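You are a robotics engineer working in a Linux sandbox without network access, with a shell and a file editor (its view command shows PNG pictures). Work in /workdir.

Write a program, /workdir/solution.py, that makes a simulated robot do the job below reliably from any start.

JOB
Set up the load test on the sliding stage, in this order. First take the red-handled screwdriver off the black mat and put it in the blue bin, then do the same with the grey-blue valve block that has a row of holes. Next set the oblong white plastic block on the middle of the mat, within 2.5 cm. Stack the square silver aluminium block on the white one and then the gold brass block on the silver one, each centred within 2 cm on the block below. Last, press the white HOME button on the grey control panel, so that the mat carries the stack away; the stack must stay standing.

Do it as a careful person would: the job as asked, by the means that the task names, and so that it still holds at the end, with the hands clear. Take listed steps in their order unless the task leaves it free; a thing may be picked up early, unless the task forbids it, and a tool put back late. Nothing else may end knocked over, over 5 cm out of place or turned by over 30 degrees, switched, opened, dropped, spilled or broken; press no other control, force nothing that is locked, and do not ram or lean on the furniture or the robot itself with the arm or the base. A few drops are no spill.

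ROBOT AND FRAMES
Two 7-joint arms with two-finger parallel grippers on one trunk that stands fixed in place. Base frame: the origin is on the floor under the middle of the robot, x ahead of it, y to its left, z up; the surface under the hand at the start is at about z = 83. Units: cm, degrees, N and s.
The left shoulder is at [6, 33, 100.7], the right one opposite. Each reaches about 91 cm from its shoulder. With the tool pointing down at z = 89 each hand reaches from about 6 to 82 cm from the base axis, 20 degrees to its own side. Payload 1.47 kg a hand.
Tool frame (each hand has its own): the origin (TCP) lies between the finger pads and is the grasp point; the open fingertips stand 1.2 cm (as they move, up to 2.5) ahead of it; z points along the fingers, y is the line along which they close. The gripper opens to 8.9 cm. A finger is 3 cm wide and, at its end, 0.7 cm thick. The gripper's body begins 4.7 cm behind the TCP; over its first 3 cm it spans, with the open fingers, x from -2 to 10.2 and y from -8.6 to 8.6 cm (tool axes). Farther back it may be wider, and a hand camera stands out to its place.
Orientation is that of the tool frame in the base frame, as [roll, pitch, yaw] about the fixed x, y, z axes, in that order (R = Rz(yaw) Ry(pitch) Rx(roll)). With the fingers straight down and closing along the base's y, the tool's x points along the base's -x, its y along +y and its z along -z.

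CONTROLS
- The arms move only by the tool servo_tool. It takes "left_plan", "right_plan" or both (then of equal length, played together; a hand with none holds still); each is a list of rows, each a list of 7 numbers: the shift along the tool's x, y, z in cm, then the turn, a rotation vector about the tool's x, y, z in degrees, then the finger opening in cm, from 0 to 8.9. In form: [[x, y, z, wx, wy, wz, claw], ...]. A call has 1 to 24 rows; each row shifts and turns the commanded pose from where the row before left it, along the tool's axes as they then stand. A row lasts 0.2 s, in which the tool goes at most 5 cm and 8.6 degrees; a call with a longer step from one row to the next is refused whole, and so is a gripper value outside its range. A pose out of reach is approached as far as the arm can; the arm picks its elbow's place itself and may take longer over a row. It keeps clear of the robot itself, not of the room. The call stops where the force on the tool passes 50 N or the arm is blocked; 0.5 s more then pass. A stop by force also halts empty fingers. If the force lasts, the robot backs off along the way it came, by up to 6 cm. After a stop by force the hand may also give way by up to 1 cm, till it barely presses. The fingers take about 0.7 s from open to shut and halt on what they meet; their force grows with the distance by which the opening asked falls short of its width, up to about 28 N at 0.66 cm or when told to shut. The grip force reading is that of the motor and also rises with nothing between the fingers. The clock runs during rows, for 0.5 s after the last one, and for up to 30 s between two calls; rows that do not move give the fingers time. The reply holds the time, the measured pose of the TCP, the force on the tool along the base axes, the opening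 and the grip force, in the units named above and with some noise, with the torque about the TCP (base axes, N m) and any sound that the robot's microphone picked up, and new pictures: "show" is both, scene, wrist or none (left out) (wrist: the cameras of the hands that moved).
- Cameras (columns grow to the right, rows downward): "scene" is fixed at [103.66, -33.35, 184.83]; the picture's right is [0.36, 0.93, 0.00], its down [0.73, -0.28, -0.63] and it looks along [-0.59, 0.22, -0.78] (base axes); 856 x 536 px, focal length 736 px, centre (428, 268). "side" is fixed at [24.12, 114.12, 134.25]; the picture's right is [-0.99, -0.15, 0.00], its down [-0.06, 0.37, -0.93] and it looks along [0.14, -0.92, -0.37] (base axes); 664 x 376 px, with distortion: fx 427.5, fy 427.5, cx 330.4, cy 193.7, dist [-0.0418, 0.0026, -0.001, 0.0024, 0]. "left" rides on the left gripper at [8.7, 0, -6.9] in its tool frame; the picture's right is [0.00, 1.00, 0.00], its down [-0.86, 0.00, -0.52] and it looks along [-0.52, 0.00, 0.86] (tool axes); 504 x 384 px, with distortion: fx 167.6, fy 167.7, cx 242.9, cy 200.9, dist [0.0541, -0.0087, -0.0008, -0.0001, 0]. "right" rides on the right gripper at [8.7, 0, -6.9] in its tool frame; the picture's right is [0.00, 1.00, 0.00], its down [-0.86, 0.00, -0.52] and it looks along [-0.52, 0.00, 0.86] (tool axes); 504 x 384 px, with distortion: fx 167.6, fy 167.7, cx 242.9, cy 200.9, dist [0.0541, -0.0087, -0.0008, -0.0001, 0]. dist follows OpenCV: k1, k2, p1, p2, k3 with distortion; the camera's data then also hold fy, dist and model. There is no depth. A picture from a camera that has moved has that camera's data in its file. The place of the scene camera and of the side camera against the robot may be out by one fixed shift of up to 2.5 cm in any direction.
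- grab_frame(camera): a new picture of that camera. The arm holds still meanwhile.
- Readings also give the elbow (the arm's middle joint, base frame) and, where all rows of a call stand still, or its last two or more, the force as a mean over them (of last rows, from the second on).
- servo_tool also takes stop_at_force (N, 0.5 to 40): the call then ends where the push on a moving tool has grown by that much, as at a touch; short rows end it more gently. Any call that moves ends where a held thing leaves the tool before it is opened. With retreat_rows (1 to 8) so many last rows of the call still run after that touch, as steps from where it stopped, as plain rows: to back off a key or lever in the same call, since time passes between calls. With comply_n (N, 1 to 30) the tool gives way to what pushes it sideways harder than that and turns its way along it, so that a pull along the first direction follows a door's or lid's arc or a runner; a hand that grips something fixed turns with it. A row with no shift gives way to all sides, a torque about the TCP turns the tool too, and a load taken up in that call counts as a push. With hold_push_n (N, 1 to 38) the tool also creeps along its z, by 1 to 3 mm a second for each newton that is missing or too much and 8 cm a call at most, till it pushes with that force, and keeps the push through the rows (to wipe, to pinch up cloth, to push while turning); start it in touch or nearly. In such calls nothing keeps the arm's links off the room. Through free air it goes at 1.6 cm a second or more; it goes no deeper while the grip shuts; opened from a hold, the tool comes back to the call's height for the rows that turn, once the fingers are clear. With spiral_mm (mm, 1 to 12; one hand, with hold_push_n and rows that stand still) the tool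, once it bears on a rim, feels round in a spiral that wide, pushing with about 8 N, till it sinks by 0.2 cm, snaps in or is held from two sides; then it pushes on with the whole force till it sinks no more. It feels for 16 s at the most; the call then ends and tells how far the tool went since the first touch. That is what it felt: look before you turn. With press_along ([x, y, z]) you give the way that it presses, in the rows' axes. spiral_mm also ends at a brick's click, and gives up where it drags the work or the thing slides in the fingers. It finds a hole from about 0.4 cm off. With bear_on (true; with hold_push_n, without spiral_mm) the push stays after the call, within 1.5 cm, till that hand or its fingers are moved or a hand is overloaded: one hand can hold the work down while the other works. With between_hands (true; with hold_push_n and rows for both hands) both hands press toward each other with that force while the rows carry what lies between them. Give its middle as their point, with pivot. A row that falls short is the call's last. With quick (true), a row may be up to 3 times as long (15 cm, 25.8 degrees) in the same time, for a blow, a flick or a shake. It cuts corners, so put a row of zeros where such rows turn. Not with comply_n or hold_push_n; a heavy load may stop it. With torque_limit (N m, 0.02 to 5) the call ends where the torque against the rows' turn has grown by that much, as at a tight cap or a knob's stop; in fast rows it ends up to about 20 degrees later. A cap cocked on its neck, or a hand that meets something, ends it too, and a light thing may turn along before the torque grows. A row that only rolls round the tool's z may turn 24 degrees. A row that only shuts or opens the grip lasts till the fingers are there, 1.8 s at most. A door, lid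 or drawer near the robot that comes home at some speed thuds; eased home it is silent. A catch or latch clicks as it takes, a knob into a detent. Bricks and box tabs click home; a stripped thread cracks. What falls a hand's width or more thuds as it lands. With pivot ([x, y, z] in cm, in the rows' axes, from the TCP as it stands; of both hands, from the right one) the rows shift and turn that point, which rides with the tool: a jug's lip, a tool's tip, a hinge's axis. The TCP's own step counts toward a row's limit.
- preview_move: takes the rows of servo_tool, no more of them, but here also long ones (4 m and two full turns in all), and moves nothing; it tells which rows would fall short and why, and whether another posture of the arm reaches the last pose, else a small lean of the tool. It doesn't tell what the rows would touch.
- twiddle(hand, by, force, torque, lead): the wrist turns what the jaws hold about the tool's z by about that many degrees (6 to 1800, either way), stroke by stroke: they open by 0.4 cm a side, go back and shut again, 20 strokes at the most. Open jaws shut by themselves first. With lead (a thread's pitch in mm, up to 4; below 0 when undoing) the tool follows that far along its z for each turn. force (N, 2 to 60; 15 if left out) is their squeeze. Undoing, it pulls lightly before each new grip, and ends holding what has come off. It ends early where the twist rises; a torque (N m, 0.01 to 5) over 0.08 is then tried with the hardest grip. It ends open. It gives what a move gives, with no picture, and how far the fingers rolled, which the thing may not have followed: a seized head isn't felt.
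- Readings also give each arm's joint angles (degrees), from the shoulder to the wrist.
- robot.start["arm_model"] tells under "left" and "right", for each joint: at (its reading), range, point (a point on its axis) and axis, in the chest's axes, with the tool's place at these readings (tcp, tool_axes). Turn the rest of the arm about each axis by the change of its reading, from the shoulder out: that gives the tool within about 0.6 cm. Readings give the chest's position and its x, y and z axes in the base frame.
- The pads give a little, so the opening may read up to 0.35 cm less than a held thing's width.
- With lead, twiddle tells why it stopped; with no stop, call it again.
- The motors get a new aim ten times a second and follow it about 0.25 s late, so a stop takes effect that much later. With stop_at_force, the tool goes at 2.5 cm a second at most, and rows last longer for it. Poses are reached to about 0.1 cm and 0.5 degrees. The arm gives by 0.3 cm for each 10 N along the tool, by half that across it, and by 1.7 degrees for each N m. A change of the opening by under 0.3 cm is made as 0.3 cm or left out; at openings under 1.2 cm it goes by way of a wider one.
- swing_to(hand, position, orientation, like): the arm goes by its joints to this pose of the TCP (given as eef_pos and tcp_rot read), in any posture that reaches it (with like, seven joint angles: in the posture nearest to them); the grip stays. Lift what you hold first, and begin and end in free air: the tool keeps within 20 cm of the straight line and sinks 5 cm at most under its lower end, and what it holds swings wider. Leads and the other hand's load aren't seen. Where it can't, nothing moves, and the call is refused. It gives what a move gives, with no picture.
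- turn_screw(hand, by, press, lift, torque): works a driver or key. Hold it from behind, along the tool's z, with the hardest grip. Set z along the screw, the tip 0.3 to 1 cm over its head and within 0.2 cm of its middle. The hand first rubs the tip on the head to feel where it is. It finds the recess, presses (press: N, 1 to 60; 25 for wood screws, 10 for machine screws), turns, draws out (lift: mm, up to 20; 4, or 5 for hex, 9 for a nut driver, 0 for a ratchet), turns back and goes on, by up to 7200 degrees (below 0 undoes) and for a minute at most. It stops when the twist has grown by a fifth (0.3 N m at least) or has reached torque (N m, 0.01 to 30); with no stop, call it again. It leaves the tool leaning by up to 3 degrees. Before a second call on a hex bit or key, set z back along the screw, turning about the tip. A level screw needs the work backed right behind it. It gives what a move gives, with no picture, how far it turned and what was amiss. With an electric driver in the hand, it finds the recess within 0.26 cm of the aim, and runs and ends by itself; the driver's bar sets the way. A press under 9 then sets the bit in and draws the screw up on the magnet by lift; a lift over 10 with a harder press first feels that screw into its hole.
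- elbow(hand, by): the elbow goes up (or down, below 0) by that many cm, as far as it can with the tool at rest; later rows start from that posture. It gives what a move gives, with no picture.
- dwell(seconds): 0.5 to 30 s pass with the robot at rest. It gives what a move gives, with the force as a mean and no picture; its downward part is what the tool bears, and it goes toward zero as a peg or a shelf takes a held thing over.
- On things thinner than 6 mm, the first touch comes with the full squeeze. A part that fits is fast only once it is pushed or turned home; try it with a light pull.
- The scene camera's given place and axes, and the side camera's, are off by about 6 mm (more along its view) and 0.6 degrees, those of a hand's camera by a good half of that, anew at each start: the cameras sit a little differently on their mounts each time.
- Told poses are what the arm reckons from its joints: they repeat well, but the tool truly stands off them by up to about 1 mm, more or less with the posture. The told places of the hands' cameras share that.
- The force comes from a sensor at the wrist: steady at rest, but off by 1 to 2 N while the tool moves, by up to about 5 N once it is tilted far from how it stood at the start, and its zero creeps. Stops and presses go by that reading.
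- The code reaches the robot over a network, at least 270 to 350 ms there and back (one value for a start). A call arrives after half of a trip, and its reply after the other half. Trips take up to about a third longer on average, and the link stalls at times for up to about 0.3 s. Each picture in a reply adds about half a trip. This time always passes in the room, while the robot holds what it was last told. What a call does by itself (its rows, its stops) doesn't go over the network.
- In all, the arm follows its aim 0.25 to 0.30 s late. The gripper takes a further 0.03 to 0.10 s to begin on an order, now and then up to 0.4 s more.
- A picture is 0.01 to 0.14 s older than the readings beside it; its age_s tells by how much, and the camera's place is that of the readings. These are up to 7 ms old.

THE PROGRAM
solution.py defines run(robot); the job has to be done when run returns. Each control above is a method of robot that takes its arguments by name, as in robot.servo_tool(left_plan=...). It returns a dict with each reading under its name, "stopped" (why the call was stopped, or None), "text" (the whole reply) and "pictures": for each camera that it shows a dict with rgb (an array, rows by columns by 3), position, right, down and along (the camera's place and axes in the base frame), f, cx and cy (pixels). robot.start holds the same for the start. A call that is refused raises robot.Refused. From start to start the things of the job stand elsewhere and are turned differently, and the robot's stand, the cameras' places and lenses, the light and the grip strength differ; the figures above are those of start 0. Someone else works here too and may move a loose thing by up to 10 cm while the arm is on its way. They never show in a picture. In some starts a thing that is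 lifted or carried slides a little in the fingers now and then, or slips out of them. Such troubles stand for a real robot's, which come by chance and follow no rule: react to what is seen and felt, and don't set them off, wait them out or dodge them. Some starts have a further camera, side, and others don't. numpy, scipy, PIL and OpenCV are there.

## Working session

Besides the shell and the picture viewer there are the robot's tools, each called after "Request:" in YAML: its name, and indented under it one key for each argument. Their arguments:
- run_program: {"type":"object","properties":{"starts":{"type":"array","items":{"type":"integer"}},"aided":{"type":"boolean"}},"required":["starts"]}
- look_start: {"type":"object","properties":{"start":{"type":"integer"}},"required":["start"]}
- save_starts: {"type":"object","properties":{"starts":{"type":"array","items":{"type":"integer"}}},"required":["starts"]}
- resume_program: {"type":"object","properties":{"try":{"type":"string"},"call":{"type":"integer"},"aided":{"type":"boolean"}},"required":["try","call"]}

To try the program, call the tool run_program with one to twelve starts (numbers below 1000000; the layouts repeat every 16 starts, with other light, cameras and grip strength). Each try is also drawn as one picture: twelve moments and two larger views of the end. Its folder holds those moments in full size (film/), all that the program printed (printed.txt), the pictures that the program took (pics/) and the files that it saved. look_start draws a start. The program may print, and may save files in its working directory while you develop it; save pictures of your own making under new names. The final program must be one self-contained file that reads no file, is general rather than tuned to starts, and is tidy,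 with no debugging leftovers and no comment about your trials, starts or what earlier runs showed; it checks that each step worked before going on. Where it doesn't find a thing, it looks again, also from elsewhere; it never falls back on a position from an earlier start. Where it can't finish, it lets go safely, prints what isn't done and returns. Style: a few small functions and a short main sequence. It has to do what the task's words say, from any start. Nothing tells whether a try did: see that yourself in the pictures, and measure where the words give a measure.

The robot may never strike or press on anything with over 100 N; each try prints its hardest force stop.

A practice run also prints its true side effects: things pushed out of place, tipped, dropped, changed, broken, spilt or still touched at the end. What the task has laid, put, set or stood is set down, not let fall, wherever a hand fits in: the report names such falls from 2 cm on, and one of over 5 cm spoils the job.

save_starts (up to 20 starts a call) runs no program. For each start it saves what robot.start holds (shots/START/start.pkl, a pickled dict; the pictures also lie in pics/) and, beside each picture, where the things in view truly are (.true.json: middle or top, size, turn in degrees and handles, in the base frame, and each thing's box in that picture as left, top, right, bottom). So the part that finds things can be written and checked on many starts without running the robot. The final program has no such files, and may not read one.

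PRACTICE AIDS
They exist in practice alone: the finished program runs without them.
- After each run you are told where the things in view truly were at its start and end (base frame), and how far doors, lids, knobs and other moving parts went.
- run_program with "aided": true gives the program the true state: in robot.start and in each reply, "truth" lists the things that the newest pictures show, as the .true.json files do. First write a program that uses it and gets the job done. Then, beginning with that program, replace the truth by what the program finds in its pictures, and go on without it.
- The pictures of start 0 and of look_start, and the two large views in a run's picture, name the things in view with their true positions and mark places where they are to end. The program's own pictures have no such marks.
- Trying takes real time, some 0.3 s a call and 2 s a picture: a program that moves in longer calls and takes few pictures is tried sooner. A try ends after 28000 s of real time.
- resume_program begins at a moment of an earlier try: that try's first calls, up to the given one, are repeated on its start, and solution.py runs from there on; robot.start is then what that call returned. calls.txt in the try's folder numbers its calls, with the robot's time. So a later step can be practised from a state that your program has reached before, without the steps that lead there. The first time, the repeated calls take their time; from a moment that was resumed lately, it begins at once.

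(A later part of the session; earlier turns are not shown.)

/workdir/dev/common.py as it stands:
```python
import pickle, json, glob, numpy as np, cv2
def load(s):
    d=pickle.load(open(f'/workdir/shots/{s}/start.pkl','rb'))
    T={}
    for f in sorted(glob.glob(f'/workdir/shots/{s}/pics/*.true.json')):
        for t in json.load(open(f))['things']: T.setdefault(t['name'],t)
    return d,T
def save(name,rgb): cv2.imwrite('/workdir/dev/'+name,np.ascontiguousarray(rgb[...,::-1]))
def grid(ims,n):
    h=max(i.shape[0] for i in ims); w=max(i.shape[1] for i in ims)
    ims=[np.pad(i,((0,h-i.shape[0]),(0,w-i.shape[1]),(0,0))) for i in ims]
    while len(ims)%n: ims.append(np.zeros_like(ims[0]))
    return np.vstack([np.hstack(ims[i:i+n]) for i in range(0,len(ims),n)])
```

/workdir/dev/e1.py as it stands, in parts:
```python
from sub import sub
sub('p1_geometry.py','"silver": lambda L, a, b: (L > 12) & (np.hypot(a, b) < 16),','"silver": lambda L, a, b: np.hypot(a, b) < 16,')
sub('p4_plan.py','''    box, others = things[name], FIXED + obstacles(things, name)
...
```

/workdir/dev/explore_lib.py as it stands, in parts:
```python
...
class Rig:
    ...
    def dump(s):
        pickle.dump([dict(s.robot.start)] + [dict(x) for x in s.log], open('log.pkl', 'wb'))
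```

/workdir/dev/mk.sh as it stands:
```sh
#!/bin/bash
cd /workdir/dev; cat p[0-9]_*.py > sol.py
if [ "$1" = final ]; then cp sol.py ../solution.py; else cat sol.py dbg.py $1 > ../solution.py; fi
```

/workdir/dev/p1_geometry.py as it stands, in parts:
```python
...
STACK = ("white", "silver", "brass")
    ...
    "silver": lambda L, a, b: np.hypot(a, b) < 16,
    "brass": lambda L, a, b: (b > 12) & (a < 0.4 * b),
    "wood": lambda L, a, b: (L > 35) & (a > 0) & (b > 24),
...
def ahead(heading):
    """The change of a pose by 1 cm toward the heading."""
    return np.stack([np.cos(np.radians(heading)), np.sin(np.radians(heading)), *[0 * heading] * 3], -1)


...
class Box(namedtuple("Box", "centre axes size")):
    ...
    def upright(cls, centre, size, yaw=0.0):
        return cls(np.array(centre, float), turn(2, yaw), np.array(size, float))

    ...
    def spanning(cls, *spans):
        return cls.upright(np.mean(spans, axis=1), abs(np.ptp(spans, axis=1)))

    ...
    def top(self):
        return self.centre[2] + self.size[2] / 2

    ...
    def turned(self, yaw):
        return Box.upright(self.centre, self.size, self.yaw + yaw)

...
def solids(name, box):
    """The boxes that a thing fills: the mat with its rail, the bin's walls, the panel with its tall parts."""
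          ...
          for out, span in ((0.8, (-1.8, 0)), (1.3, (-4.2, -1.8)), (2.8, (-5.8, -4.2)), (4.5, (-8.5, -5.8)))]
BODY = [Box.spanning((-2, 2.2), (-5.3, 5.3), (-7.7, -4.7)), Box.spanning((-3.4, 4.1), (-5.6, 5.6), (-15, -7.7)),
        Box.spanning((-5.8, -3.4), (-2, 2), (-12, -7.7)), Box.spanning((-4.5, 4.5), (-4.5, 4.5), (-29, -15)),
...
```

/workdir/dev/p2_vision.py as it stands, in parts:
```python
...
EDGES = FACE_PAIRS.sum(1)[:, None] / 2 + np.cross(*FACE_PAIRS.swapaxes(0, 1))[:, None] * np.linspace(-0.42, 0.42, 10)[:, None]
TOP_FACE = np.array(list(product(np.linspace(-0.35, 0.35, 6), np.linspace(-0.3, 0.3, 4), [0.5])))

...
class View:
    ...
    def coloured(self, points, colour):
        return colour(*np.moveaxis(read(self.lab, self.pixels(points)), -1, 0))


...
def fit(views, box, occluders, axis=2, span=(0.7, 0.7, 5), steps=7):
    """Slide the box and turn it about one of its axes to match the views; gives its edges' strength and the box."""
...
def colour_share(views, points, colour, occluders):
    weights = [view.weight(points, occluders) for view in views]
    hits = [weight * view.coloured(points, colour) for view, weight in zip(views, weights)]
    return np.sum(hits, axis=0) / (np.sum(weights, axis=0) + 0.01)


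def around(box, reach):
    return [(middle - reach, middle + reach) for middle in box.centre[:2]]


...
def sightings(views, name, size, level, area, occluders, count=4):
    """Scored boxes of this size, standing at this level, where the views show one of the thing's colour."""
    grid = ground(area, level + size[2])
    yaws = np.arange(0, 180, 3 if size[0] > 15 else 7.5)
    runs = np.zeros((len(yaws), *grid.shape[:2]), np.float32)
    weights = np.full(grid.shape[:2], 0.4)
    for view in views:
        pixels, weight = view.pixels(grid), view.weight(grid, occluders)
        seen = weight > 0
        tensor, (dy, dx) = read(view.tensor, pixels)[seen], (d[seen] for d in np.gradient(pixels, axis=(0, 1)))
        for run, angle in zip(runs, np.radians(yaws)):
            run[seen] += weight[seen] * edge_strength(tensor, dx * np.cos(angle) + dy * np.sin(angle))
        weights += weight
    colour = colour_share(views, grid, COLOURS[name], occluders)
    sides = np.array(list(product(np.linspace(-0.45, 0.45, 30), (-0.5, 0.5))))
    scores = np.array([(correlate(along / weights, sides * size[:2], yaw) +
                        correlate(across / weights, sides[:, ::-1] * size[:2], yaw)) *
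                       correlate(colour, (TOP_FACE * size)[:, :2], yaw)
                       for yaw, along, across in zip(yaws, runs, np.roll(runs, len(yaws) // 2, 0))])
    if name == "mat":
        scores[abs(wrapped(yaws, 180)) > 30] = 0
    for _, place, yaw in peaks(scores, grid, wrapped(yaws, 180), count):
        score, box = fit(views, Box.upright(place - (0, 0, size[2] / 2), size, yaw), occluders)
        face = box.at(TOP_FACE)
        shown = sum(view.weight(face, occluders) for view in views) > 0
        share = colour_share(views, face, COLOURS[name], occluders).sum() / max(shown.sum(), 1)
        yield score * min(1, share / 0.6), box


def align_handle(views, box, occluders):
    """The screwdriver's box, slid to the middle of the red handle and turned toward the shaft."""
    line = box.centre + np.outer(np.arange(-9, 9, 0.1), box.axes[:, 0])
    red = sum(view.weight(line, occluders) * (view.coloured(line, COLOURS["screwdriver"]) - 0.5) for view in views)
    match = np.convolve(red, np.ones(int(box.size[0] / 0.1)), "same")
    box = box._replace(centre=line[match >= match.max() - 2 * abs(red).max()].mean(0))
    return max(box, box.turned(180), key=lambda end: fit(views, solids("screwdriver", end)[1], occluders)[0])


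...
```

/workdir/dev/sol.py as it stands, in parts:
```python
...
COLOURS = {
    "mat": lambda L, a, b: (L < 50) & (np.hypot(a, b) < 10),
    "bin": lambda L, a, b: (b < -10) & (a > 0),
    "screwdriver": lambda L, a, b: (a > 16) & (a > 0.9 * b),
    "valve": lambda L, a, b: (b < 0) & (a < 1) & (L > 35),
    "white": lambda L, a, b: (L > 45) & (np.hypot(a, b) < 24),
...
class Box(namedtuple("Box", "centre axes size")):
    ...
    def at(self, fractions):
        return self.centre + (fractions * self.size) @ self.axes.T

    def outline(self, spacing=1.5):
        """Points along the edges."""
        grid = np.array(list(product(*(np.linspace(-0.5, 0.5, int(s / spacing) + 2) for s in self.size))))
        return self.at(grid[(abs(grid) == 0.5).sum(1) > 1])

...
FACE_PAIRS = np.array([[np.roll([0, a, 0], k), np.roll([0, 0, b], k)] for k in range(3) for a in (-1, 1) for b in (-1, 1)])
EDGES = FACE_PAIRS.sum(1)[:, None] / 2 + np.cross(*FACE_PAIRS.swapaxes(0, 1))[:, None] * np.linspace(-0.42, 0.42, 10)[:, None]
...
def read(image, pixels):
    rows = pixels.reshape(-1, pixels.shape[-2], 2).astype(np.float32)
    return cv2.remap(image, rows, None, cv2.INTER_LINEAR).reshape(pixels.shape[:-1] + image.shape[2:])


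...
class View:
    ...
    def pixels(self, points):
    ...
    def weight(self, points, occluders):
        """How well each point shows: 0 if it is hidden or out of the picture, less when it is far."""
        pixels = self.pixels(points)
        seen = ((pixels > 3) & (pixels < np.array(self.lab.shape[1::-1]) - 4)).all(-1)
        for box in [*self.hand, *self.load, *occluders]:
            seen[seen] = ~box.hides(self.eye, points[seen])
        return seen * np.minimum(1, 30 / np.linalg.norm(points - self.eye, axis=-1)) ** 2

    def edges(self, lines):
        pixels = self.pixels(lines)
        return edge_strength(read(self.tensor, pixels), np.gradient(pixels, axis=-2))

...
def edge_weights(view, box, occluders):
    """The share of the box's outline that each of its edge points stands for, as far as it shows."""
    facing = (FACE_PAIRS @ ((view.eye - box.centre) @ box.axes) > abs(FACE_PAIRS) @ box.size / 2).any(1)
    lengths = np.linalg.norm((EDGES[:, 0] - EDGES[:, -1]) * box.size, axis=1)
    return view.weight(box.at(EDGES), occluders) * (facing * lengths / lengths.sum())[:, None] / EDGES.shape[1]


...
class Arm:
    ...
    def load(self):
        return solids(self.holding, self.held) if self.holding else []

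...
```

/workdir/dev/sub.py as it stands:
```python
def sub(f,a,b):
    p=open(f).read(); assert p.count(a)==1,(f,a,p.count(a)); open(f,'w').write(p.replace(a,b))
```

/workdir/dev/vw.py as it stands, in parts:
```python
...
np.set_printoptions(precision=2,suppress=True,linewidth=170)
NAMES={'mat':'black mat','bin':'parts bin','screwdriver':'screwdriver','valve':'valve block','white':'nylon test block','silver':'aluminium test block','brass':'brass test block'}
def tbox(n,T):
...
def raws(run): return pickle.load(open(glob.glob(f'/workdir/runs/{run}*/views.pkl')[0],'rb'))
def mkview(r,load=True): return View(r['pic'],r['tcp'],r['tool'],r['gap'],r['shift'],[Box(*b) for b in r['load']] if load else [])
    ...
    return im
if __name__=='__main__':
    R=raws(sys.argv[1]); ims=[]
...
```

```bash
cd /workdir/dev && cat > b2.py <<'E'
# sample raw measurements for every candidate
from vw import *
from functools import lru_cache
C=pickle.load(open(sys.argv[1],'rb'))
@lru_cache(2)
def RR(run): return raws(run)
@lru_cache(20)
def VV(run,i): return mkview(RR(run)[i])
G=np.array(list(product(np.linspace(-0.35,0.35,5),repeat=2)))
FACES=np.array([np.roll(np.c_[G,np.full(len(G),s*0.5)],k,1) for k in range(3) for s in (1,-1)])
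NORM=np.array([np.roll([0,0,s],k) for k in range(3) for s in (1,-1)])
for c in C:
    b=Box(*c['box']); occ=[Box(*o) for o in c['occ']]; c['v']=[]
    for i in c['idx']:
        v=VV(c['run'],i); e=(v.eye-b.centre)@b.axes
        fac=NORM@e>abs(NORM)@b.size/2
        P=b.at(FACES); px=v.pixels(P); t=read(v.tensor,px)
        ep=v.pixels(b.at(EDGES))
        c['v'].append(dict(w=edge_weights(v,b,occ),e=v.edges(b.at(EDGES)),fw=v.weight(P,occ)*fac[:,None],lab=read(v.lab,px),t=t,et=read(v.tensor,ep),ep=ep,eye=v.eye,
            nf=(FACE_PAIRS@e>abs(FACE_PAIRS)@b.size/2).sum(1)))
pickle.dump(C,open(sys.argv[2],'wb'))
E
python3 b2.py c1.pkl f1.pkl; cat > b3.py <<'E'
from vw import *
C=[c for f in os.environ.get('F','f1.pkl').split() for c in pickle.load(open(f,'rb')) if c['label']>=0]
def share(c,col=None):
    col=col or COLOURS[c['name']]
    w=np.array([v['fw'][0] for v in c['v']]); h=np.array([col(*v['lab'][0].T) for v in c['v']])
    return (w*h).sum()/(w.sum()+1e-3)
def base(c,f=lambda e:e,k=0.2): return sum((f(v['e'])*v['w']).sum() for v in c['v'])/(sum(v['w'].sum() for v in c['v'])+k)
def rough(c):
    w=np.array([v['fw'][0] for v in c['v']]); t=np.array([0.5*np.log(v['t'][0][:,0]+v['t'][0][:,2]+1) for v in c['v']])
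    return (w*t).sum()/(w.sum()+1e-3)
def report(name,fn,names=('screwdriver','valve','white','silver','brass','bin')):
    print(name)
    for n in names:
        s='  %-11s'%n
        for multi in (0,1):
            cs=[c for c in C if c['name']==n and (len(c['idx'])>1)==multi]
            p=np.array([fn(c) for c in cs if c['label']==1 and c['local']]); q=np.array([fn(c) for c in cs if c['label']==0])
            s+=f' | n{len(p)} true {np.percentile(p,[0,5,20,50]).round(2)} false {np.percentile(q,[90,98,100]).round(2)} err {(q[None]>p[:,None]).mean()*100:.2f}'
        print(s)
if __name__=='__main__':
    report('now',lambda c: base(c)*min(1,share(c)/.6))
    report('sat1',lambda c: base(c,lambda e:e.clip(None,1))*min(1,share(c)/.6))
    report('sat.6',lambda c: base(c,lambda e:e.clip(None,.6)/.6)*min(1,share(c)/.6))
E
python3 b3.py
```

```text
Traceback (most recent call last):
  File "/workdir/dev/b3.py", line 2, in <module>
    C=[c for f in os.environ.get('F','f1.pkl').split() for c in pickle.load(open(f,'rb')) if c['label']>=0]
                  ^^
NameError: name 'os' is not defined. Did you forget to import 'os'?
```

```bash
cd /workdir/dev && sed -i '1a import os' b3.py && python3 b3.py
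```

```text
now
  screwdriver | n29 true [0.   0.78 0.88 1.04] false [0.87 1.01 1.2 ] err 7.75 | n18 true [0.52 0.75 0.88 1.01] false [0.56 0.88 1.03] err 1.74
  valve       | n56 true [0.13 0.57 1.04 1.21] false [0.63 0.85 0.97] err 3.52 | n26 true [0.93 1.01 1.16 1.24] false [0.55 0.67 0.8 ] err 0.00
  white       | n43 true [0.   0.   0.85 1.14] false [0.59 0.83 0.89] err 13.33 | n28 true [0.   0.22 0.85 1.19] false [0.61 0.74 0.99] err 7.27
  silver      | n45 true [0.   0.71 0.81 0.97] false [0.44 0.55 0.68] err 4.38 | n24 true [0.67 0.78 0.84 0.98] false [0.61 0.71 0.83] err 0.31
  brass       | n46 true [0.   0.52 0.76 0.85] false [0.45 0.57 0.71] err 2.78 | n30 true [0.36 0.41 0.73 0.93] false [0.49 0.59 1.09] err 2.74
  bin         | n55 true [0.53 0.81 1.02 1.29] false [1.06 1.17 1.29] err 8.11 | n28 true [0.71 0.84 0.96 1.29] false [0.7  0.92 1.11] err 1.04
sat1
  screwdriver | n29 true [0.   0.42 0.46 0.56] false [0.42 0.51 0.59] err 5.60 | n18 true [0.32 0.43 0.53 0.56] false [0.31 0.45 0.54] err 0.76
  valve       | n56 true [0.07 0.39 0.58 0.65] false [0.35 0.42 0.51] err 2.52 | n26 true [0.57 0.59 0.61 0.68] false [0.27 0.36 0.39] err 0.00
  white       | n43 true [0.   0.   0.5  0.64] false [0.31 0.42 0.6 ] err 12.95 | n28 true [0.   0.17 0.54 0.64] false [0.33 0.43 0.58] err 6.87
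  silver      | n45 true [0.   0.49 0.53 0.6 ] false [0.24 0.31 0.37] err 4.31 | n24 true [0.47 0.48 0.53 0.62] false [0.34 0.41 0.53] err 0.16
  brass       | n46 true [0.   0.33 0.49 0.58] false [0.29 0.39 0.43] err 2.77 | n30 true [0.27 0.31 0.52 0.65] false [0.27 0.33 0.58] err 0.68
  bin         | n55 true [0.39 0.44 0.5  0.56] false [0.42 0.47 0.54] err 1.12 | n28 true [0.43 0.49 0.57 0.65] false [0.39 0.49 0.55] err 0.49
sat.6
  screwdriver | n29 true [0.   0.41 0.49 0.57] false [0.42 0.51 0.57] err 5.12 | n18 true [0.31 0.42 0.52 0.59] false [0.29 0.44 0.62] err 0.89
  valve       | n56 true [0.07 0.45 0.61 0.67] false [0.36 0.43 0.53] err 2.28 | n26 true [0.61 0.61 0.63 0.71] false [0.24 0.35 0.38] err 0.00
  white       | n43 true [0.   0.   0.54 0.64] false [0.35 0.44 0.62] err 12.97 | n28 true [0.   0.18 0.55 0.66] false [0.32 0.44 0.55] err 6.51
  silver      | n45 true [0.   0.51 0.57 0.63] false [0.26 0.36 0.47] err 4.07 | n24 true [0.45 0.49 0.54 0.66] false [0.35 0.44 0.55] err 0.25
  brass       | n46 true [0.   0.34 0.51 0.61] false [0.34 0.42 0.55] err 3.08 | n30 true [0.28 0.32 0.55 0.67] false [0.26 0.34 0.58] err 0.45
  bin         | n55 true [0.45 0.47 0.52 0.56] false [0.44 0.49 0.54] err 0.70 | n28 true [0.46 0.52 0.59 0.68] false [0.42 0.51 0.59] err 0.41
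```

```bash
cd /workdir/dev && cat > b4.py <<'E'
from b3 import *
from functools import lru_cache
@lru_cache(3)
def RR(run): return raws(run)
def crop(c,txt,S=200):
    k=np.argmax([v['w'].sum() for v in c['v']]); v=mkview(RR(c['run'])[c['idx'][k]]); b=Box(*c['box'])
    o=v.pixels(b.outline()); m=(o.min(0)+o.max(0))/2; w=max(25,np.ptp(o,axis=0).max()*0.85); z=S/2/w
    M=np.array([[-z,0,S/2+z*m[0]],[0,-z,S/2+z*m[1]]])
    im=cv2.warpAffine((255*(v.picture['rgb']/255.)**0.7).astype(np.uint8),M,(S,S),flags=cv2.INTER_CUBIC)
    for p in c['v'][k]['ep'][c['v'][k]['w']>0][::2]: cv2.circle(im,tuple(int(x) for x in M@np.r_[p,1]),1,(0,255,0),-1)
    cv2.putText(im,txt,(3,14),0,.45,(255,255,0),1); cv2.putText(im,f"{c['run'][2:].replace('_start','/')} {c['idx'][k]} n{len(c['idx'])}",(3,S-5),0,.4,(255,255,0),1)
    return im
def sheet(fn,label,names,k):
    ims=[]
    for n in names:
        cs=sorted([c for c in C if c['name']==n and c['label']==label and (c['local'] or not label)],key=lambda c:fn(c)*(1 if label else -1))[:k]
        for c in sorted(cs,key=lambda c:c['run']): ims.append(crop(c,f"{n[:5]} {fn(c):.2f} col{share(c):.2f} w{sum(v['w'].sum() for v in c['v']):.2f}"))
    save('z.png',grid(ims,k))
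if __name__=='__main__':
    sheet(lambda c: base(c,lambda e:e.clip(None,1))*min(1,share(c)/.6),int(sys.argv[1]),sys.argv[2:],8)
E
python3 b4.py 1 screwdriver valve white silver brass
```

```text
(no output)
```

View /workdir/dev/z.png

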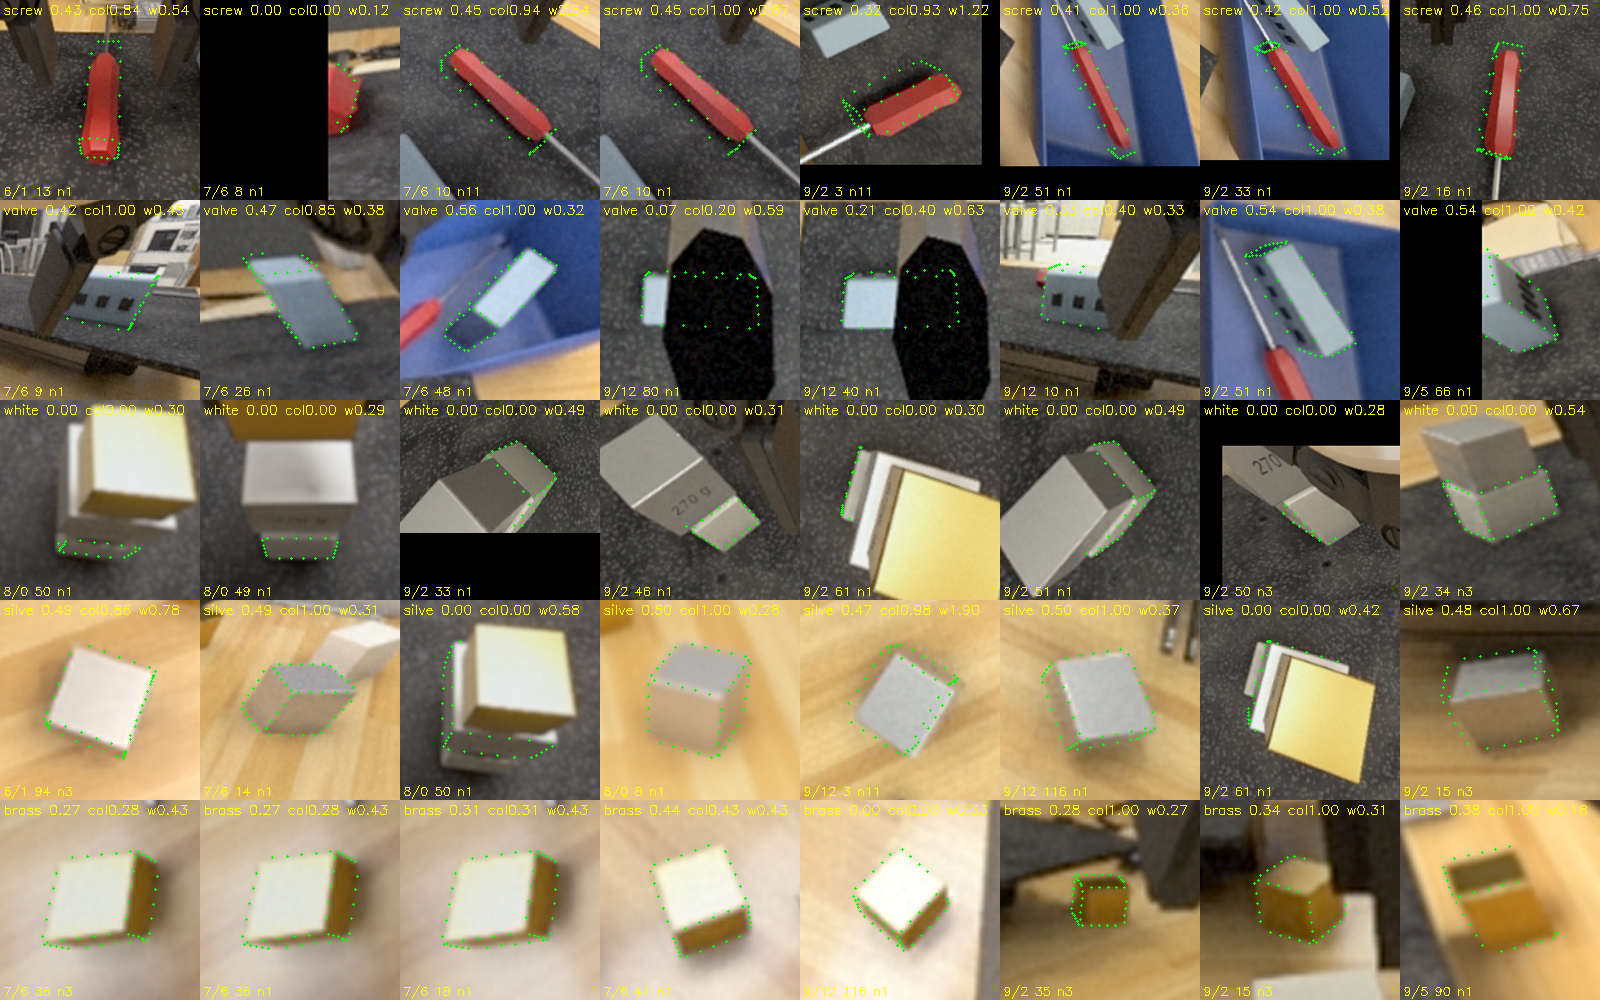

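```bash
cd /workdir/dev && python3 b4.py 0 screwdriver valve white silver brass bin
```

```text
(no output)
```

View /workdir/dev/z.png

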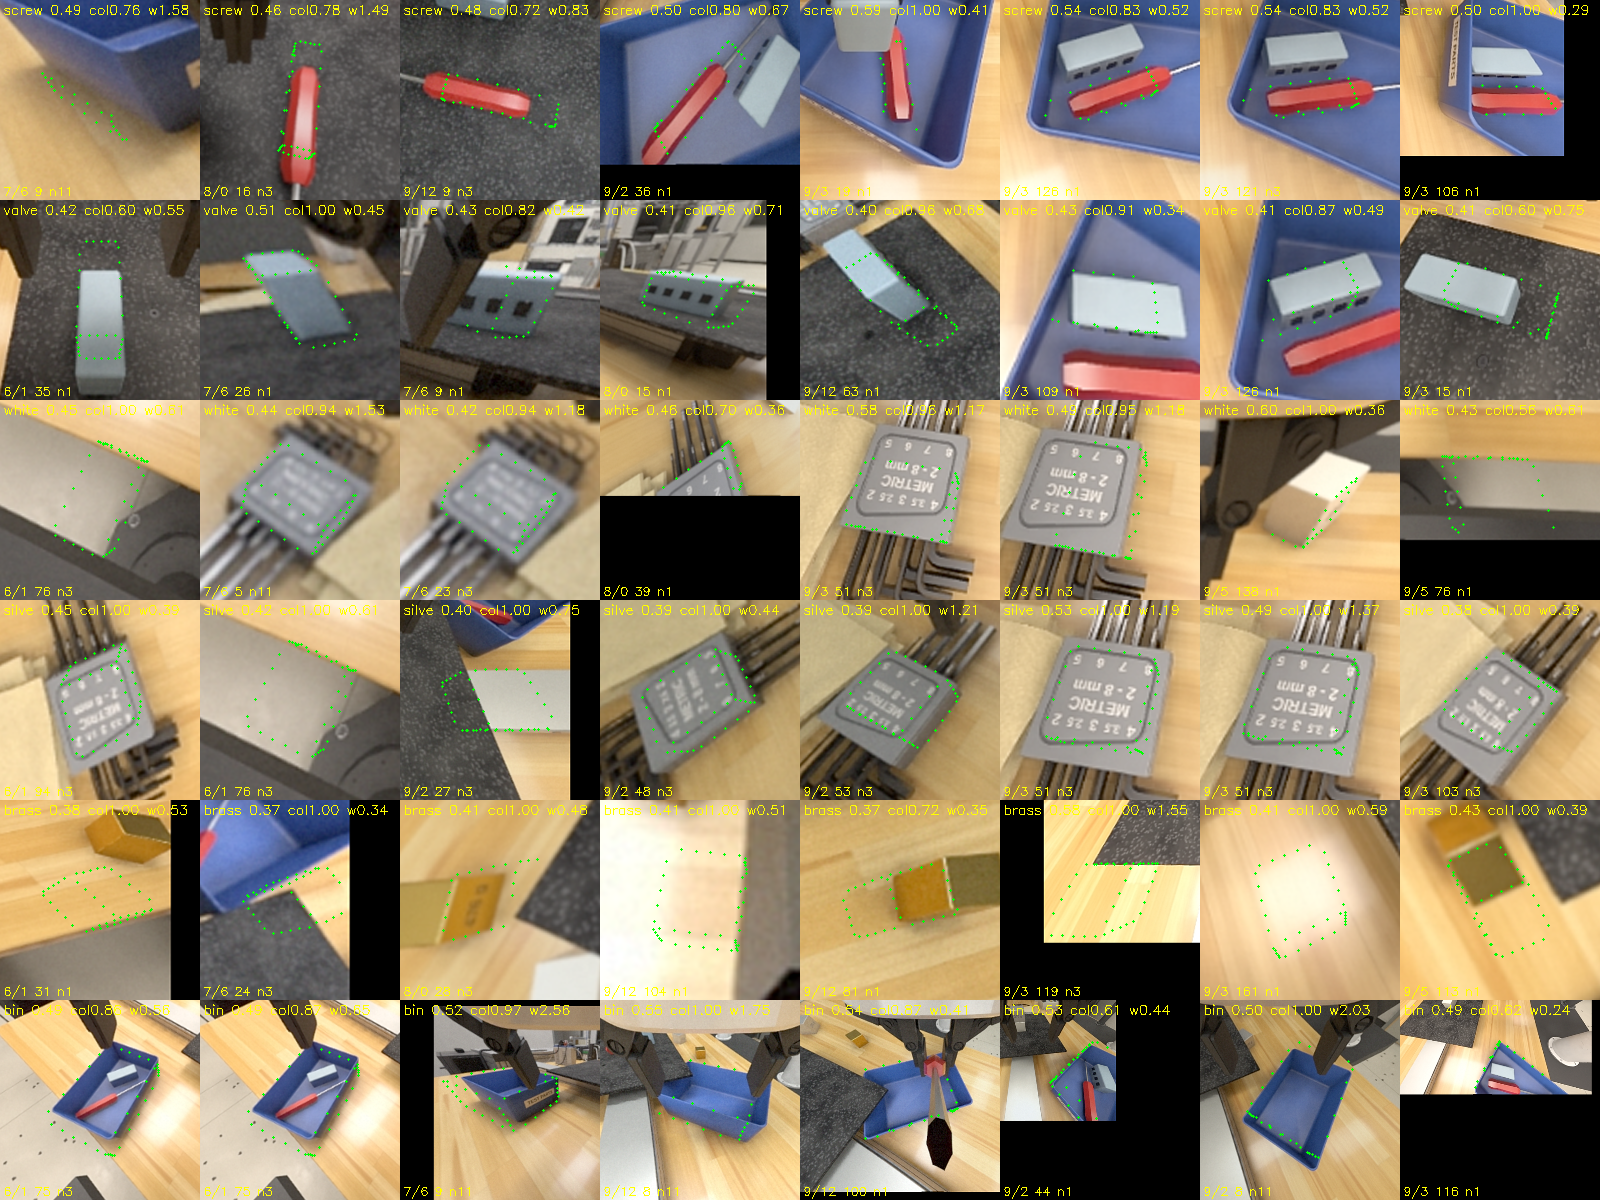

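```bash
cd /workdir/dev && cat > b5.py <<'E'
from b3 import *
COLOURS['brass']=lambda L,a,b:(b>12)&(a<0.4*b)|(L>92)&(a<0)
C[:]=[c for c in C if not(c['label']==1 and sum(v['fw'][0].sum() for v in c['v'])<3)]
def per_edge(c,sat=1):
    w=np.array([v['w'] for v in c['v']]); e=np.array([v['e'] for v in c['v']]).clip(-sat,sat)
    return (w*e).sum((0,2)),w.sum((0,2))
SIDES=np.array([[(FACE_PAIRS[i]==np.array(n)).all(1).any() and (FACE_PAIRS[i][:,2]!=0).any() for i in range(12)] for n in ([1,0,0],[-1,0,0],[0,1,0],[0,-1,0])],float)
def sides(c,k=0.02,p=0.4):
    s,w=per_edge(c); return (SIDES@s+k*p)/(SIDES@w+k)
def sat(c): return base(c,lambda e:e.clip(-1,1))
def col(c): return min(1,share(c)/.6)
if __name__=='__main__':
    for n in ('valve','white','silver','brass'):
        print(n,[np.percentile([rough(c) for c in C if c['name']==n and c['label']==l and sat(c)*col(c)>.33],[5,50,80,95,100]).round(2) for l in (1,0)])
    N=('valve','white','silver','brass','bin')
    report('sat',lambda c: sat(c)*col(c),N)
    report('minside',lambda c: sides(c).min()*col(c),N)
    report('mix',lambda c: (sat(c)+0.5*sides(c).min())*col(c),N)
E
python3 b5.py
```

```text
valve [array([0.11, 0.47, 0.82, 1.31, 1.89]), array([0.47, 0.84, 1.16, 1.88, 2.1 ])]
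white [array([0.02, 0.15, 0.39, 0.95, 2.16]), array([0.1 , 1.01, 1.22, 2.14, 2.37])]
silver [array([0.07, 0.3 , 0.62, 0.99, 1.29]), array([0.24, 0.82, 1.21, 1.64, 2.09])]
brass [array([0.14, 0.66, 0.94, 1.28, 1.8 ]), array([0.18, 0.59, 0.72, 0.93, 0.98])]
sat
  valve       | n55 true [0.07 0.39 0.58 0.66] false [0.36 0.42 0.51] err 2.77 | n26 true [0.58 0.59 0.61 0.69] false [0.28 0.38 0.41] err 0.00
  white       | n37 true [0.46 0.5  0.6  0.65] false [0.32 0.42 0.6 ] err 0.18 | n27 true [0.   0.5  0.55 0.66] false [0.34 0.44 0.59] err 3.66
  silver      | n43 true [0.49 0.5  0.53 0.6 ] false [0.24 0.31 0.37] err 0.00 | n24 true [0.49 0.49 0.54 0.62] false [0.35 0.41 0.54] err 0.18
  brass       | n46 true [0.27 0.39 0.49 0.59] false [0.29 0.39 0.43] err 0.67 | n30 true [0.27 0.31 0.53 0.65] false [0.27 0.33 0.58] err 0.80
  bin         | n55 true [0.39 0.44 0.5  0.56] false [0.43 0.47 0.54] err 1.12 | n27 true [0.47 0.52 0.59 0.66] false [0.39 0.49 0.55] err 0.20
minside
  valve       | n55 true [0.04 0.34 0.57 0.76] false [0.19 0.4  0.53] err 1.33 | n26 true [0.33 0.42 0.58 0.62] false [0.12 0.22 0.4 ] err 0.04
  white       | n37 true [0.35 0.4  0.58 0.78] false [0.35 0.46 0.51] err 0.83 | n27 true [0.   0.48 0.52 0.71] false [0.32 0.49 0.52] err 2.51
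  silver      | n43 true [0.33 0.4  0.46 0.73] false [0.15 0.23 0.38] err 0.02 | n24 true [0.38 0.4  0.52 0.6 ] false [0.33 0.57 0.79] err 2.22
  brass       | n46 true [0.26 0.38 0.4  0.67] false [0.18 0.36 0.47] err 0.48 | n30 true [-0.03  0.29  0.51  0.7 ] false [0.24 0.43 0.6 ] err 2.40
  bin         | n55 true [0.3  0.4  0.4  0.58] false [0.29 0.4  0.53] err 0.52 | n27 true [0.11 0.26 0.58 0.77] false [0.16 0.29 0.61] err 1.00
mix
  valve       | n55 true [0.09 0.56 0.88 1.01] false [0.41 0.61 0.77] err 2.16 | n26 true [0.76 0.81 0.9  1.  ] false [0.28 0.43 0.53] err 0.00
  white       | n37 true [0.66 0.82 0.86 1.03] false [0.42 0.65 0.8 ] err 0.07 | n27 true [0.   0.78 0.85 1.01] false [0.45 0.62 0.69] err 3.38
  silver      | n43 true [0.68 0.73 0.84 0.94] false [0.3  0.4  0.42] err 0.00 | n24 true [0.68 0.71 0.79 0.92] false [0.48 0.68 0.84] err 0.34
  brass       | n46 true [0.43 0.54 0.79 0.9 ] false [0.36 0.46 0.6 ] err 0.17 | n30 true [0.27 0.45 0.81 1.  ] false [0.34 0.54 0.62] err 0.82
  bin         | n55 true [0.59 0.64 0.73 0.86] false [0.53 0.64 0.74] err 0.41 | n27 true [0.62 0.67 0.86 1.05] false [0.46 0.61 0.8 ] err 0.17
```

```bash
cd /workdir/dev && cat > b6.py <<'E'
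from b5 import *
def redo(floor):
    for c in C:
        for v in c['v']:
            d=np.gradient(v['ep'],axis=-2); x,y=np.moveaxis(d/(np.linalg.norm(d,axis=-1,keepdims=True)+1e-9),-1,0); xx,xy,yy=np.moveaxis(v['et'],-1,0)
            al=x*x*xx+2*x*y*xy+y*y*yy; v['e']=0.5*np.log((xx+yy-al+floor)/(al+floor))
def smooth(c,thr=6):
    w=np.array([v['fw'][0] for v in c['v']]); t=np.array([v['t'][0][:,0]+v['t'][0][:,2]>thr for v in c['v']])
    return (w*t).sum()/(w.sum()+1e-3)
N=('screwdriver','valve','white','silver','brass','bin')
def mix(c,s=1,k=.5):
    a,w=per_edge(c,s); return (a.sum()/(w.sum()+.2)+k*((SIDES@a+0.02*.4*s)/(SIDES@w+.02)).min())/s*col(c)
if __name__=='__main__':
  for fl,s in ((3,.7),(3,.5),(8,.4)):
    redo(fl); report(f'{fl} {s}',lambda c:mix(c,s),N)
  redo(3)
  for thr in (6,15): report(f'smooth {thr}',lambda c:mix(c,.7)*(1-smooth(c,thr)),N[1:5])
E
python3 b6.py
```

```text
3 0.7
  screwdriver | n28 true [0.4  0.44 0.5  0.62] false [0.34 0.43 0.53] err 0.54 | n18 true [0.36 0.39 0.5  0.63] false [0.24 0.42 0.55] err 0.58
  valve       | n55 true [0.09 0.55 0.87 1.01] false [0.41 0.58 0.75] err 2.12 | n26 true [0.74 0.78 0.91 1.  ] false [0.3  0.42 0.54] err 0.00
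  white       | n37 true [0.68 0.81 0.86 1.02] false [0.42 0.65 0.79] err 0.07 | n27 true [0.   0.78 0.83 1.01] false [0.45 0.61 0.66] err 3.40
  silver      | n43 true [0.69 0.72 0.83 0.95] false [0.29 0.38 0.42] err 0.00 | n24 true [0.68 0.7  0.78 0.91] false [0.47 0.68 0.81] err 0.34
  brass       | n46 true [0.44 0.54 0.8  0.89] false [0.35 0.48 0.5 ] err 0.08 | n30 true [0.26 0.46 0.81 0.99] false [0.32 0.51 0.59] err 0.83
  bin         | n55 true [0.56 0.63 0.71 0.83] false [0.53 0.64 0.73] err 0.53 | n27 true [0.56 0.65 0.85 1.03] false [0.45 0.58 0.75] err 0.20
3 0.5
  screwdriver | n28 true [0.39 0.42 0.5  0.63] false [0.34 0.44 0.53] err 0.61 | n18 true [0.39 0.41 0.55 0.66] false [0.27 0.45 0.55] err 0.52
  valve       | n55 true [0.09 0.6  0.89 1.03] false [0.41 0.61 0.79] err 2.03 | n26 true [0.78 0.84 0.93 1.04] false [0.3  0.45 0.57] err 0.00
  white       | n37 true [0.72 0.83 0.88 1.03] false [0.45 0.67 0.81] err 0.02 | n27 true [0.   0.81 0.88 1.05] false [0.47 0.65 0.71] err 3.33
  silver      | n43 true [0.72 0.75 0.85 0.97] false [0.31 0.42 0.47] err 0.00 | n24 true [0.73 0.73 0.81 0.95] false [0.49 0.72 0.86] err 0.38
  brass       | n46 true [0.44 0.55 0.82 0.95] false [0.38 0.51 0.63] err 0.27 | n30 true [0.28 0.47 0.85 1.04] false [0.34 0.54 0.66] err 0.79
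  bin         | n55 true [0.6  0.64 0.72 0.87] false [0.54 0.64 0.74] err 0.45 | n27 true [0.61 0.68 0.88 1.07] false [0.47 0.63 0.83] err 0.22
8 0.4
  screwdriver | n28 true [0.37 0.41 0.49 0.6 ] false [0.34 0.43 0.54] err 0.77 | n18 true [0.36 0.38 0.5  0.64] false [0.24 0.42 0.55] err 0.64
  valve       | n55 true [0.09 0.54 0.87 1.  ] false [0.4  0.57 0.74] err 2.07 | n26 true [0.73 0.78 0.92 1.  ] false [0.3  0.42 0.56] err 0.00
  white       | n37 true [0.69 0.81 0.86 1.01] false [0.42 0.65 0.79] err 0.05 | n27 true [0.   0.79 0.82 1.01] false [0.46 0.63 0.65] err 3.38
  silver      | n43 true [0.68 0.72 0.83 0.95] false [0.27 0.38 0.42] err 0.00 | n24 true [0.68 0.69 0.77 0.91] false [0.46 0.68 0.8 ] err 0.36
  brass       | n46 true [0.44 0.54 0.8  0.9 ] false [0.35 0.46 0.51] err 0.14 | n30 true [0.26 0.47 0.81 0.98] false [0.32 0.51 0.61] err 0.83
  bin         | n55 true [0.55 0.62 0.7  0.83] false [0.53 0.64 0.74] err 0.66 | n27 true [0.53 0.64 0.84 1.02] false [0.44 0.57 0.74] err 0.19
smooth 6
  valve       | n55 true [0.   0.17 0.59 0.88] false [0.26 0.33 0.38] err 4.98 | n26 true [0.32 0.35 0.47 0.65] false [0.14 0.25 0.3 ] err 0.00
  white       | n37 true [0.   0.66 0.83 0.95] false [0.29 0.42 0.79] err 2.45 | n27 true [0.   0.47 0.6  0.84] false [0.26 0.34 0.44] err 3.40
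  silver      | n43 true [0.31 0.47 0.61 0.88] false [0.21 0.3  0.37] err 0.04 | n24 true [0.29 0.39 0.57 0.78] false [0.28 0.38 0.53] err 0.49
  brass       | n46 true [0.06 0.23 0.38 0.74] false [0.27 0.36 0.49] err 4.25 | n30 true [0.   0.13 0.44 0.66] false [0.22 0.31 0.48] err 5.59
smooth 15
  valve       | n55 true [0.04 0.18 0.73 0.93] false [0.29 0.35 0.5 ] err 4.73 | n26 true [0.45 0.47 0.53 0.7 ] false [0.2  0.3  0.44] err 0.00
  white       | n37 true [0.   0.68 0.85 1.02] false [0.33 0.44 0.79] err 2.45 | n27 true [0.   0.48 0.64 0.92] false [0.33 0.43 0.56] err 3.46
  silver      | n43 true [0.42 0.61 0.78 0.91] false [0.25 0.31 0.37] err 0.00 | n24 true [0.44 0.53 0.64 0.85] false [0.33 0.42 0.54] err 0.13
  brass       | n46 true [0.12 0.4  0.54 0.8 ] false [0.32 0.43 0.49] err 1.85 | n30 true [0.01 0.25 0.53 0.82] false [0.24 0.32 0.52] err 4.71
```

```bash
cd /workdir/dev && cat > e2.py <<'E'
from sub import sub
sub('p1_geometry.py','"brass": lambda L, a, b: (b > 12) & (a < 0.4 * b),','"brass": lambda L, a, b: (b > 12) & (a < 0.4 * b) | (L > 92) & (a < 0),')
sub('p1_geometry.py','Box.spanning((-2, 2.2), (-5.3, 5.3), (-7.7, -4.7))','Box.spanning((-2, 2.4), (-5.3, 5.3), (-7.7, -4.7))')
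sub('p2_vision.py','''TOP_FACE = np''','''SIDES = np.array([(FACE_PAIRS.sum(1) * (1, 1, 0) == side).all(1) for side in ((0, 1, 0), (0, -1, 0), (1, 0, 0), (-1, 0, 0))])
TOP_FACE = np''')
sub('p2_vision.py','''def around(box, reach):''','''def likeness(views, name, box, occluders, doubt=0.2):
    """How well the views show the thing in this box: by its edges, most of all the weakest side's, and by its top.

    The greater the doubt, the more of the box has to be in sight.
    """
    weights = np.array([edge_weights(view, box, occluders) for view in views])
    shown = (weights * np.clip([view.edges(box.at(EDGES)) for view in views], -1, 1)).sum((0, 2))
    sides = (SIDES @ shown + 0.008) / (SIDES @ weights.sum((0, 2)) + 0.02)
    score = shown.sum() / (weights.sum() + doubt) + 0.5 * sides[:2 if name == "screwdriver" else 4].min()
    face = box.at(TOP_FACE * (0.8, 0.9, 1))
    weights = np.array([view.weight(face, occluders) for view in views])
    amiss = np.array([~view.coloured(face, COLOURS[name]) for view in views])
    rough = np.array([read(view.tensor, view.pixels(face)) @ (1, 0, 1) > 15 for view in views]) * (name in STACK)
    amiss, rough = ((weights * marks).sum() / (weights.sum() + 1) for marks in (amiss, rough))
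    return score * min(1, (1 - amiss) / 0.6) * (1 - 0.8 * rough)


def around(box, reach):''')
sub('p2_vision.py','''        score, box = fit(views, Box.upright(place - (0, 0, size[2] / 2), size, yaw), occluders)
        face = box.at(TOP_FACE)
        shown = sum(view.weight(face, occluders) for view in views) > 0
        share = colour_share(views, face, COLOURS[name], occluders).sum() / max(shown.sum(), 1)
        yield score * min(1, share / 0.6), box
''','''        _, box = fit(views, Box.upright(place - (0, 0, size[2] / 2), size, yaw), occluders)
        yield likeness(views, name, box, occluders), box
''')
sub('p2_vision.py','''    return max(box, box.turned(180), key=lambda end: fit(views, solids("screwdriver", end)[1], occluders)[0])
''','''    return max(box, box.turned(180), key=shaft_shows)
''')
sub('p2_vision.py','''    line = box.centre + np.outer''','''    def shaft_shows(end):
        shaft = solids("screwdriver", end)[1]
        return (fit(views, shaft, occluders)[0] - 0.6) * np.sum([edge_weights(view, shaft, occluders) for view in views])

    line = box.centre + np.outer''')
E
python3 e2.py; ./mk.sh; cat > b7.py <<'E'
from b4 import *
@lru_cache(30)
def VV(run,i): return mkview(RR(run)[i])
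rs=np.random.default_rng(0); ev=[]
for c in C:
    V=[VV(c['run'],i) for i in c['idx']]; b=Box(*c['box']); occ=[Box(*o) for o in c['occ']]
    c['s']=likeness(V,c['name'],b,occ); c['l']=likeness(V,c['name'],b,occ,0.03)
    if c['local'] and c['label']==1:
        a=rs.uniform(0,360); e=fit(V,b._replace(centre=b.centre+ahead(a)[:3]*rs.uniform(3,9)),occ)[1]
        c['absent']=likeness(V,c['name'],e,occ,0.03) if np.sum([edge_weights(v,e,occ) for v in V])>.25 else 0
        if c['name']=='screwdriver':
            ev.append([(round(fit(V,solids('screwdriver',x)[1],occ)[0],2),round(np.sum([edge_weights(v,solids('screwdriver',x)[1],occ) for v in V]),2)) for x in (b,b.turned(180))])
report('new',lambda c:c['s']); report('local',lambda c:c['l'] if c['label'] else c['s'])
for n in NAMES:
    if n!='mat': print(n,'absent',np.percentile([c['absent'] for c in C if c['name']==n and 'absent' in c],[50,90,100]).round(2))
ev=np.array(ev); print(np.percentile(ev[ev[:,0,1]>.1,0,0],[0,10,50]),np.percentile(ev[ev[:,1,1]>.1,1,0],[50,90,100])); d=((ev[...,0]-.6)*ev[...,1])@[1,-1]; print(ev[d<0.02].reshape(-1,4))
E
python3 b7.py
```

```text
new
  screwdriver | n29 true [0.49 0.75 0.87 0.98] false [0.81 0.93 1.02] err 5.19 | n18 true [0.6  0.71 0.86 0.97] false [0.65 0.82 0.9 ] err 1.56
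  valve       | n56 true [0.02 0.59 0.86 1.01] false [0.4  0.61 0.77] err 2.12 | n26 true [0.76 0.81 0.9  1.  ] false [0.3  0.43 0.53] err 0.00
  white       | n43 true [0.16 0.69 0.83 0.97] false [0.35 0.52 0.8 ] err 1.22 | n28 true [0.18 0.63 0.82 0.98] false [0.36 0.46 0.6 ] err 1.64
  silver      | n45 true [0.57 0.68 0.79 0.92] false [0.27 0.34 0.41] err 0.00 | n24 true [0.59 0.67 0.73 0.92] false [0.37 0.51 0.56] err 0.00
  brass       | n46 true [0.16 0.37 0.75 0.89] false [0.33 0.45 0.6 ] err 1.58 | n30 true [0.1  0.23 0.61 0.94] false [0.25 0.34 0.56] err 3.53
  bin         | n55 true [0.53 0.65 0.71 0.82] false [0.53 0.65 0.74] err 0.53 | n28 true [0.62 0.63 0.82 1.05] false [0.46 0.6  0.8 ] err 0.18
local
  screwdriver | n29 true [0.83 0.85 1.02 1.16] false [0.81 0.93 1.02] err 0.78 | n18 true [0.64 0.74 0.92 1.05] false [0.65 0.82 0.9 ] err 1.07
  valve       | n56 true [0.02 0.76 1.08 1.21] false [0.4  0.61 0.77] err 1.80 | n26 true [0.81 0.88 1.03 1.13] false [0.3  0.43 0.53] err 0.00
  white       | n43 true [0.22 0.89 1.06 1.2 ] false [0.35 0.52 0.8 ] err 0.62 | n28 true [0.22 0.66 0.92 1.11] false [0.36 0.46 0.6 ] err 1.20
  silver      | n45 true [0.68 0.86 1.01 1.12] false [0.27 0.34 0.41] err 0.00 | n24 true [0.69 0.75 0.84 1.03] false [0.37 0.51 0.56] err 0.00
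  brass       | n46 true [0.2  0.54 1.   1.11] false [0.33 0.45 0.6 ] err 0.94 | n30 true [0.15 0.3  0.69 1.07] false [0.25 0.34 0.56] err 2.11
  bin         | n55 true [0.74 0.87 0.94 1.06] false [0.53 0.65 0.74] err 0.00 | n28 true [0.75 0.85 0.93 1.15] false [0.46 0.6  0.8 ] err 0.02
bin absent [0.19 0.51 0.8 ]
screwdriver absent [0.02 0.33 0.83]
valve absent [0.02 0.13 0.38]
white absent [0.01 0.06 0.56]
silver absent [0.01 0.13 0.33]
brass absent [0.03 0.24 0.33]
[0.56 0.82 1.18] [0.13 0.27 0.5 ]
[[0.14 0.08 0.   0.  ]]
```

```bash
cd /workdir/dev && sed -i 's/ \* (name in STACK)$/ * (name in ("white", "silver"))/' p2_vision.py && ./mk.sh && echo "sheet(lambda c:c['l'],1,['white','brass','valve'],8)" >> b7.py && sed -i 's/sum(v\[.fw.\]\[0\].sum() for v in c\[.v.\])<3/False/' b5.py && python3 b7.py | sed -n '4,6p;11,13p'
```

```text
  white       | n43 true [0.16 0.69 0.83 0.97] false [0.35 0.52 0.8 ] err 1.22 | n28 true [0.18 0.63 0.82 0.98] false [0.36 0.46 0.6 ] err 1.64
  silver      | n45 true [0.57 0.68 0.79 0.92] false [0.27 0.34 0.41] err 0.00 | n24 true [0.59 0.67 0.73 0.92] false [0.37 0.51 0.56] err 0.00
  brass       | n46 true [0.16 0.53 0.79 0.9 ] false [0.36 0.45 0.6 ] err 1.39 | n30 true [0.16 0.36 0.81 1.  ] false [0.34 0.54 0.62] err 2.17
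  white       | n43 true [0.22 0.89 1.06 1.2 ] false [0.35 0.52 0.8 ] err 0.62 | n28 true [0.22 0.66 0.92 1.11] false [0.36 0.46 0.6 ] err 1.20
  silver      | n45 true [0.68 0.86 1.01 1.12] false [0.27 0.34 0.41] err 0.00 | n24 true [0.69 0.75 0.84 1.03] false [0.37 0.51 0.56] err 0.00
  brass       | n46 true [0.2  0.71 1.01 1.14] false [0.36 0.45 0.6 ] err 1.02 | n30 true [0.2  0.52 0.89 1.11] false [0.34 0.54 0.62] err 1.25
```

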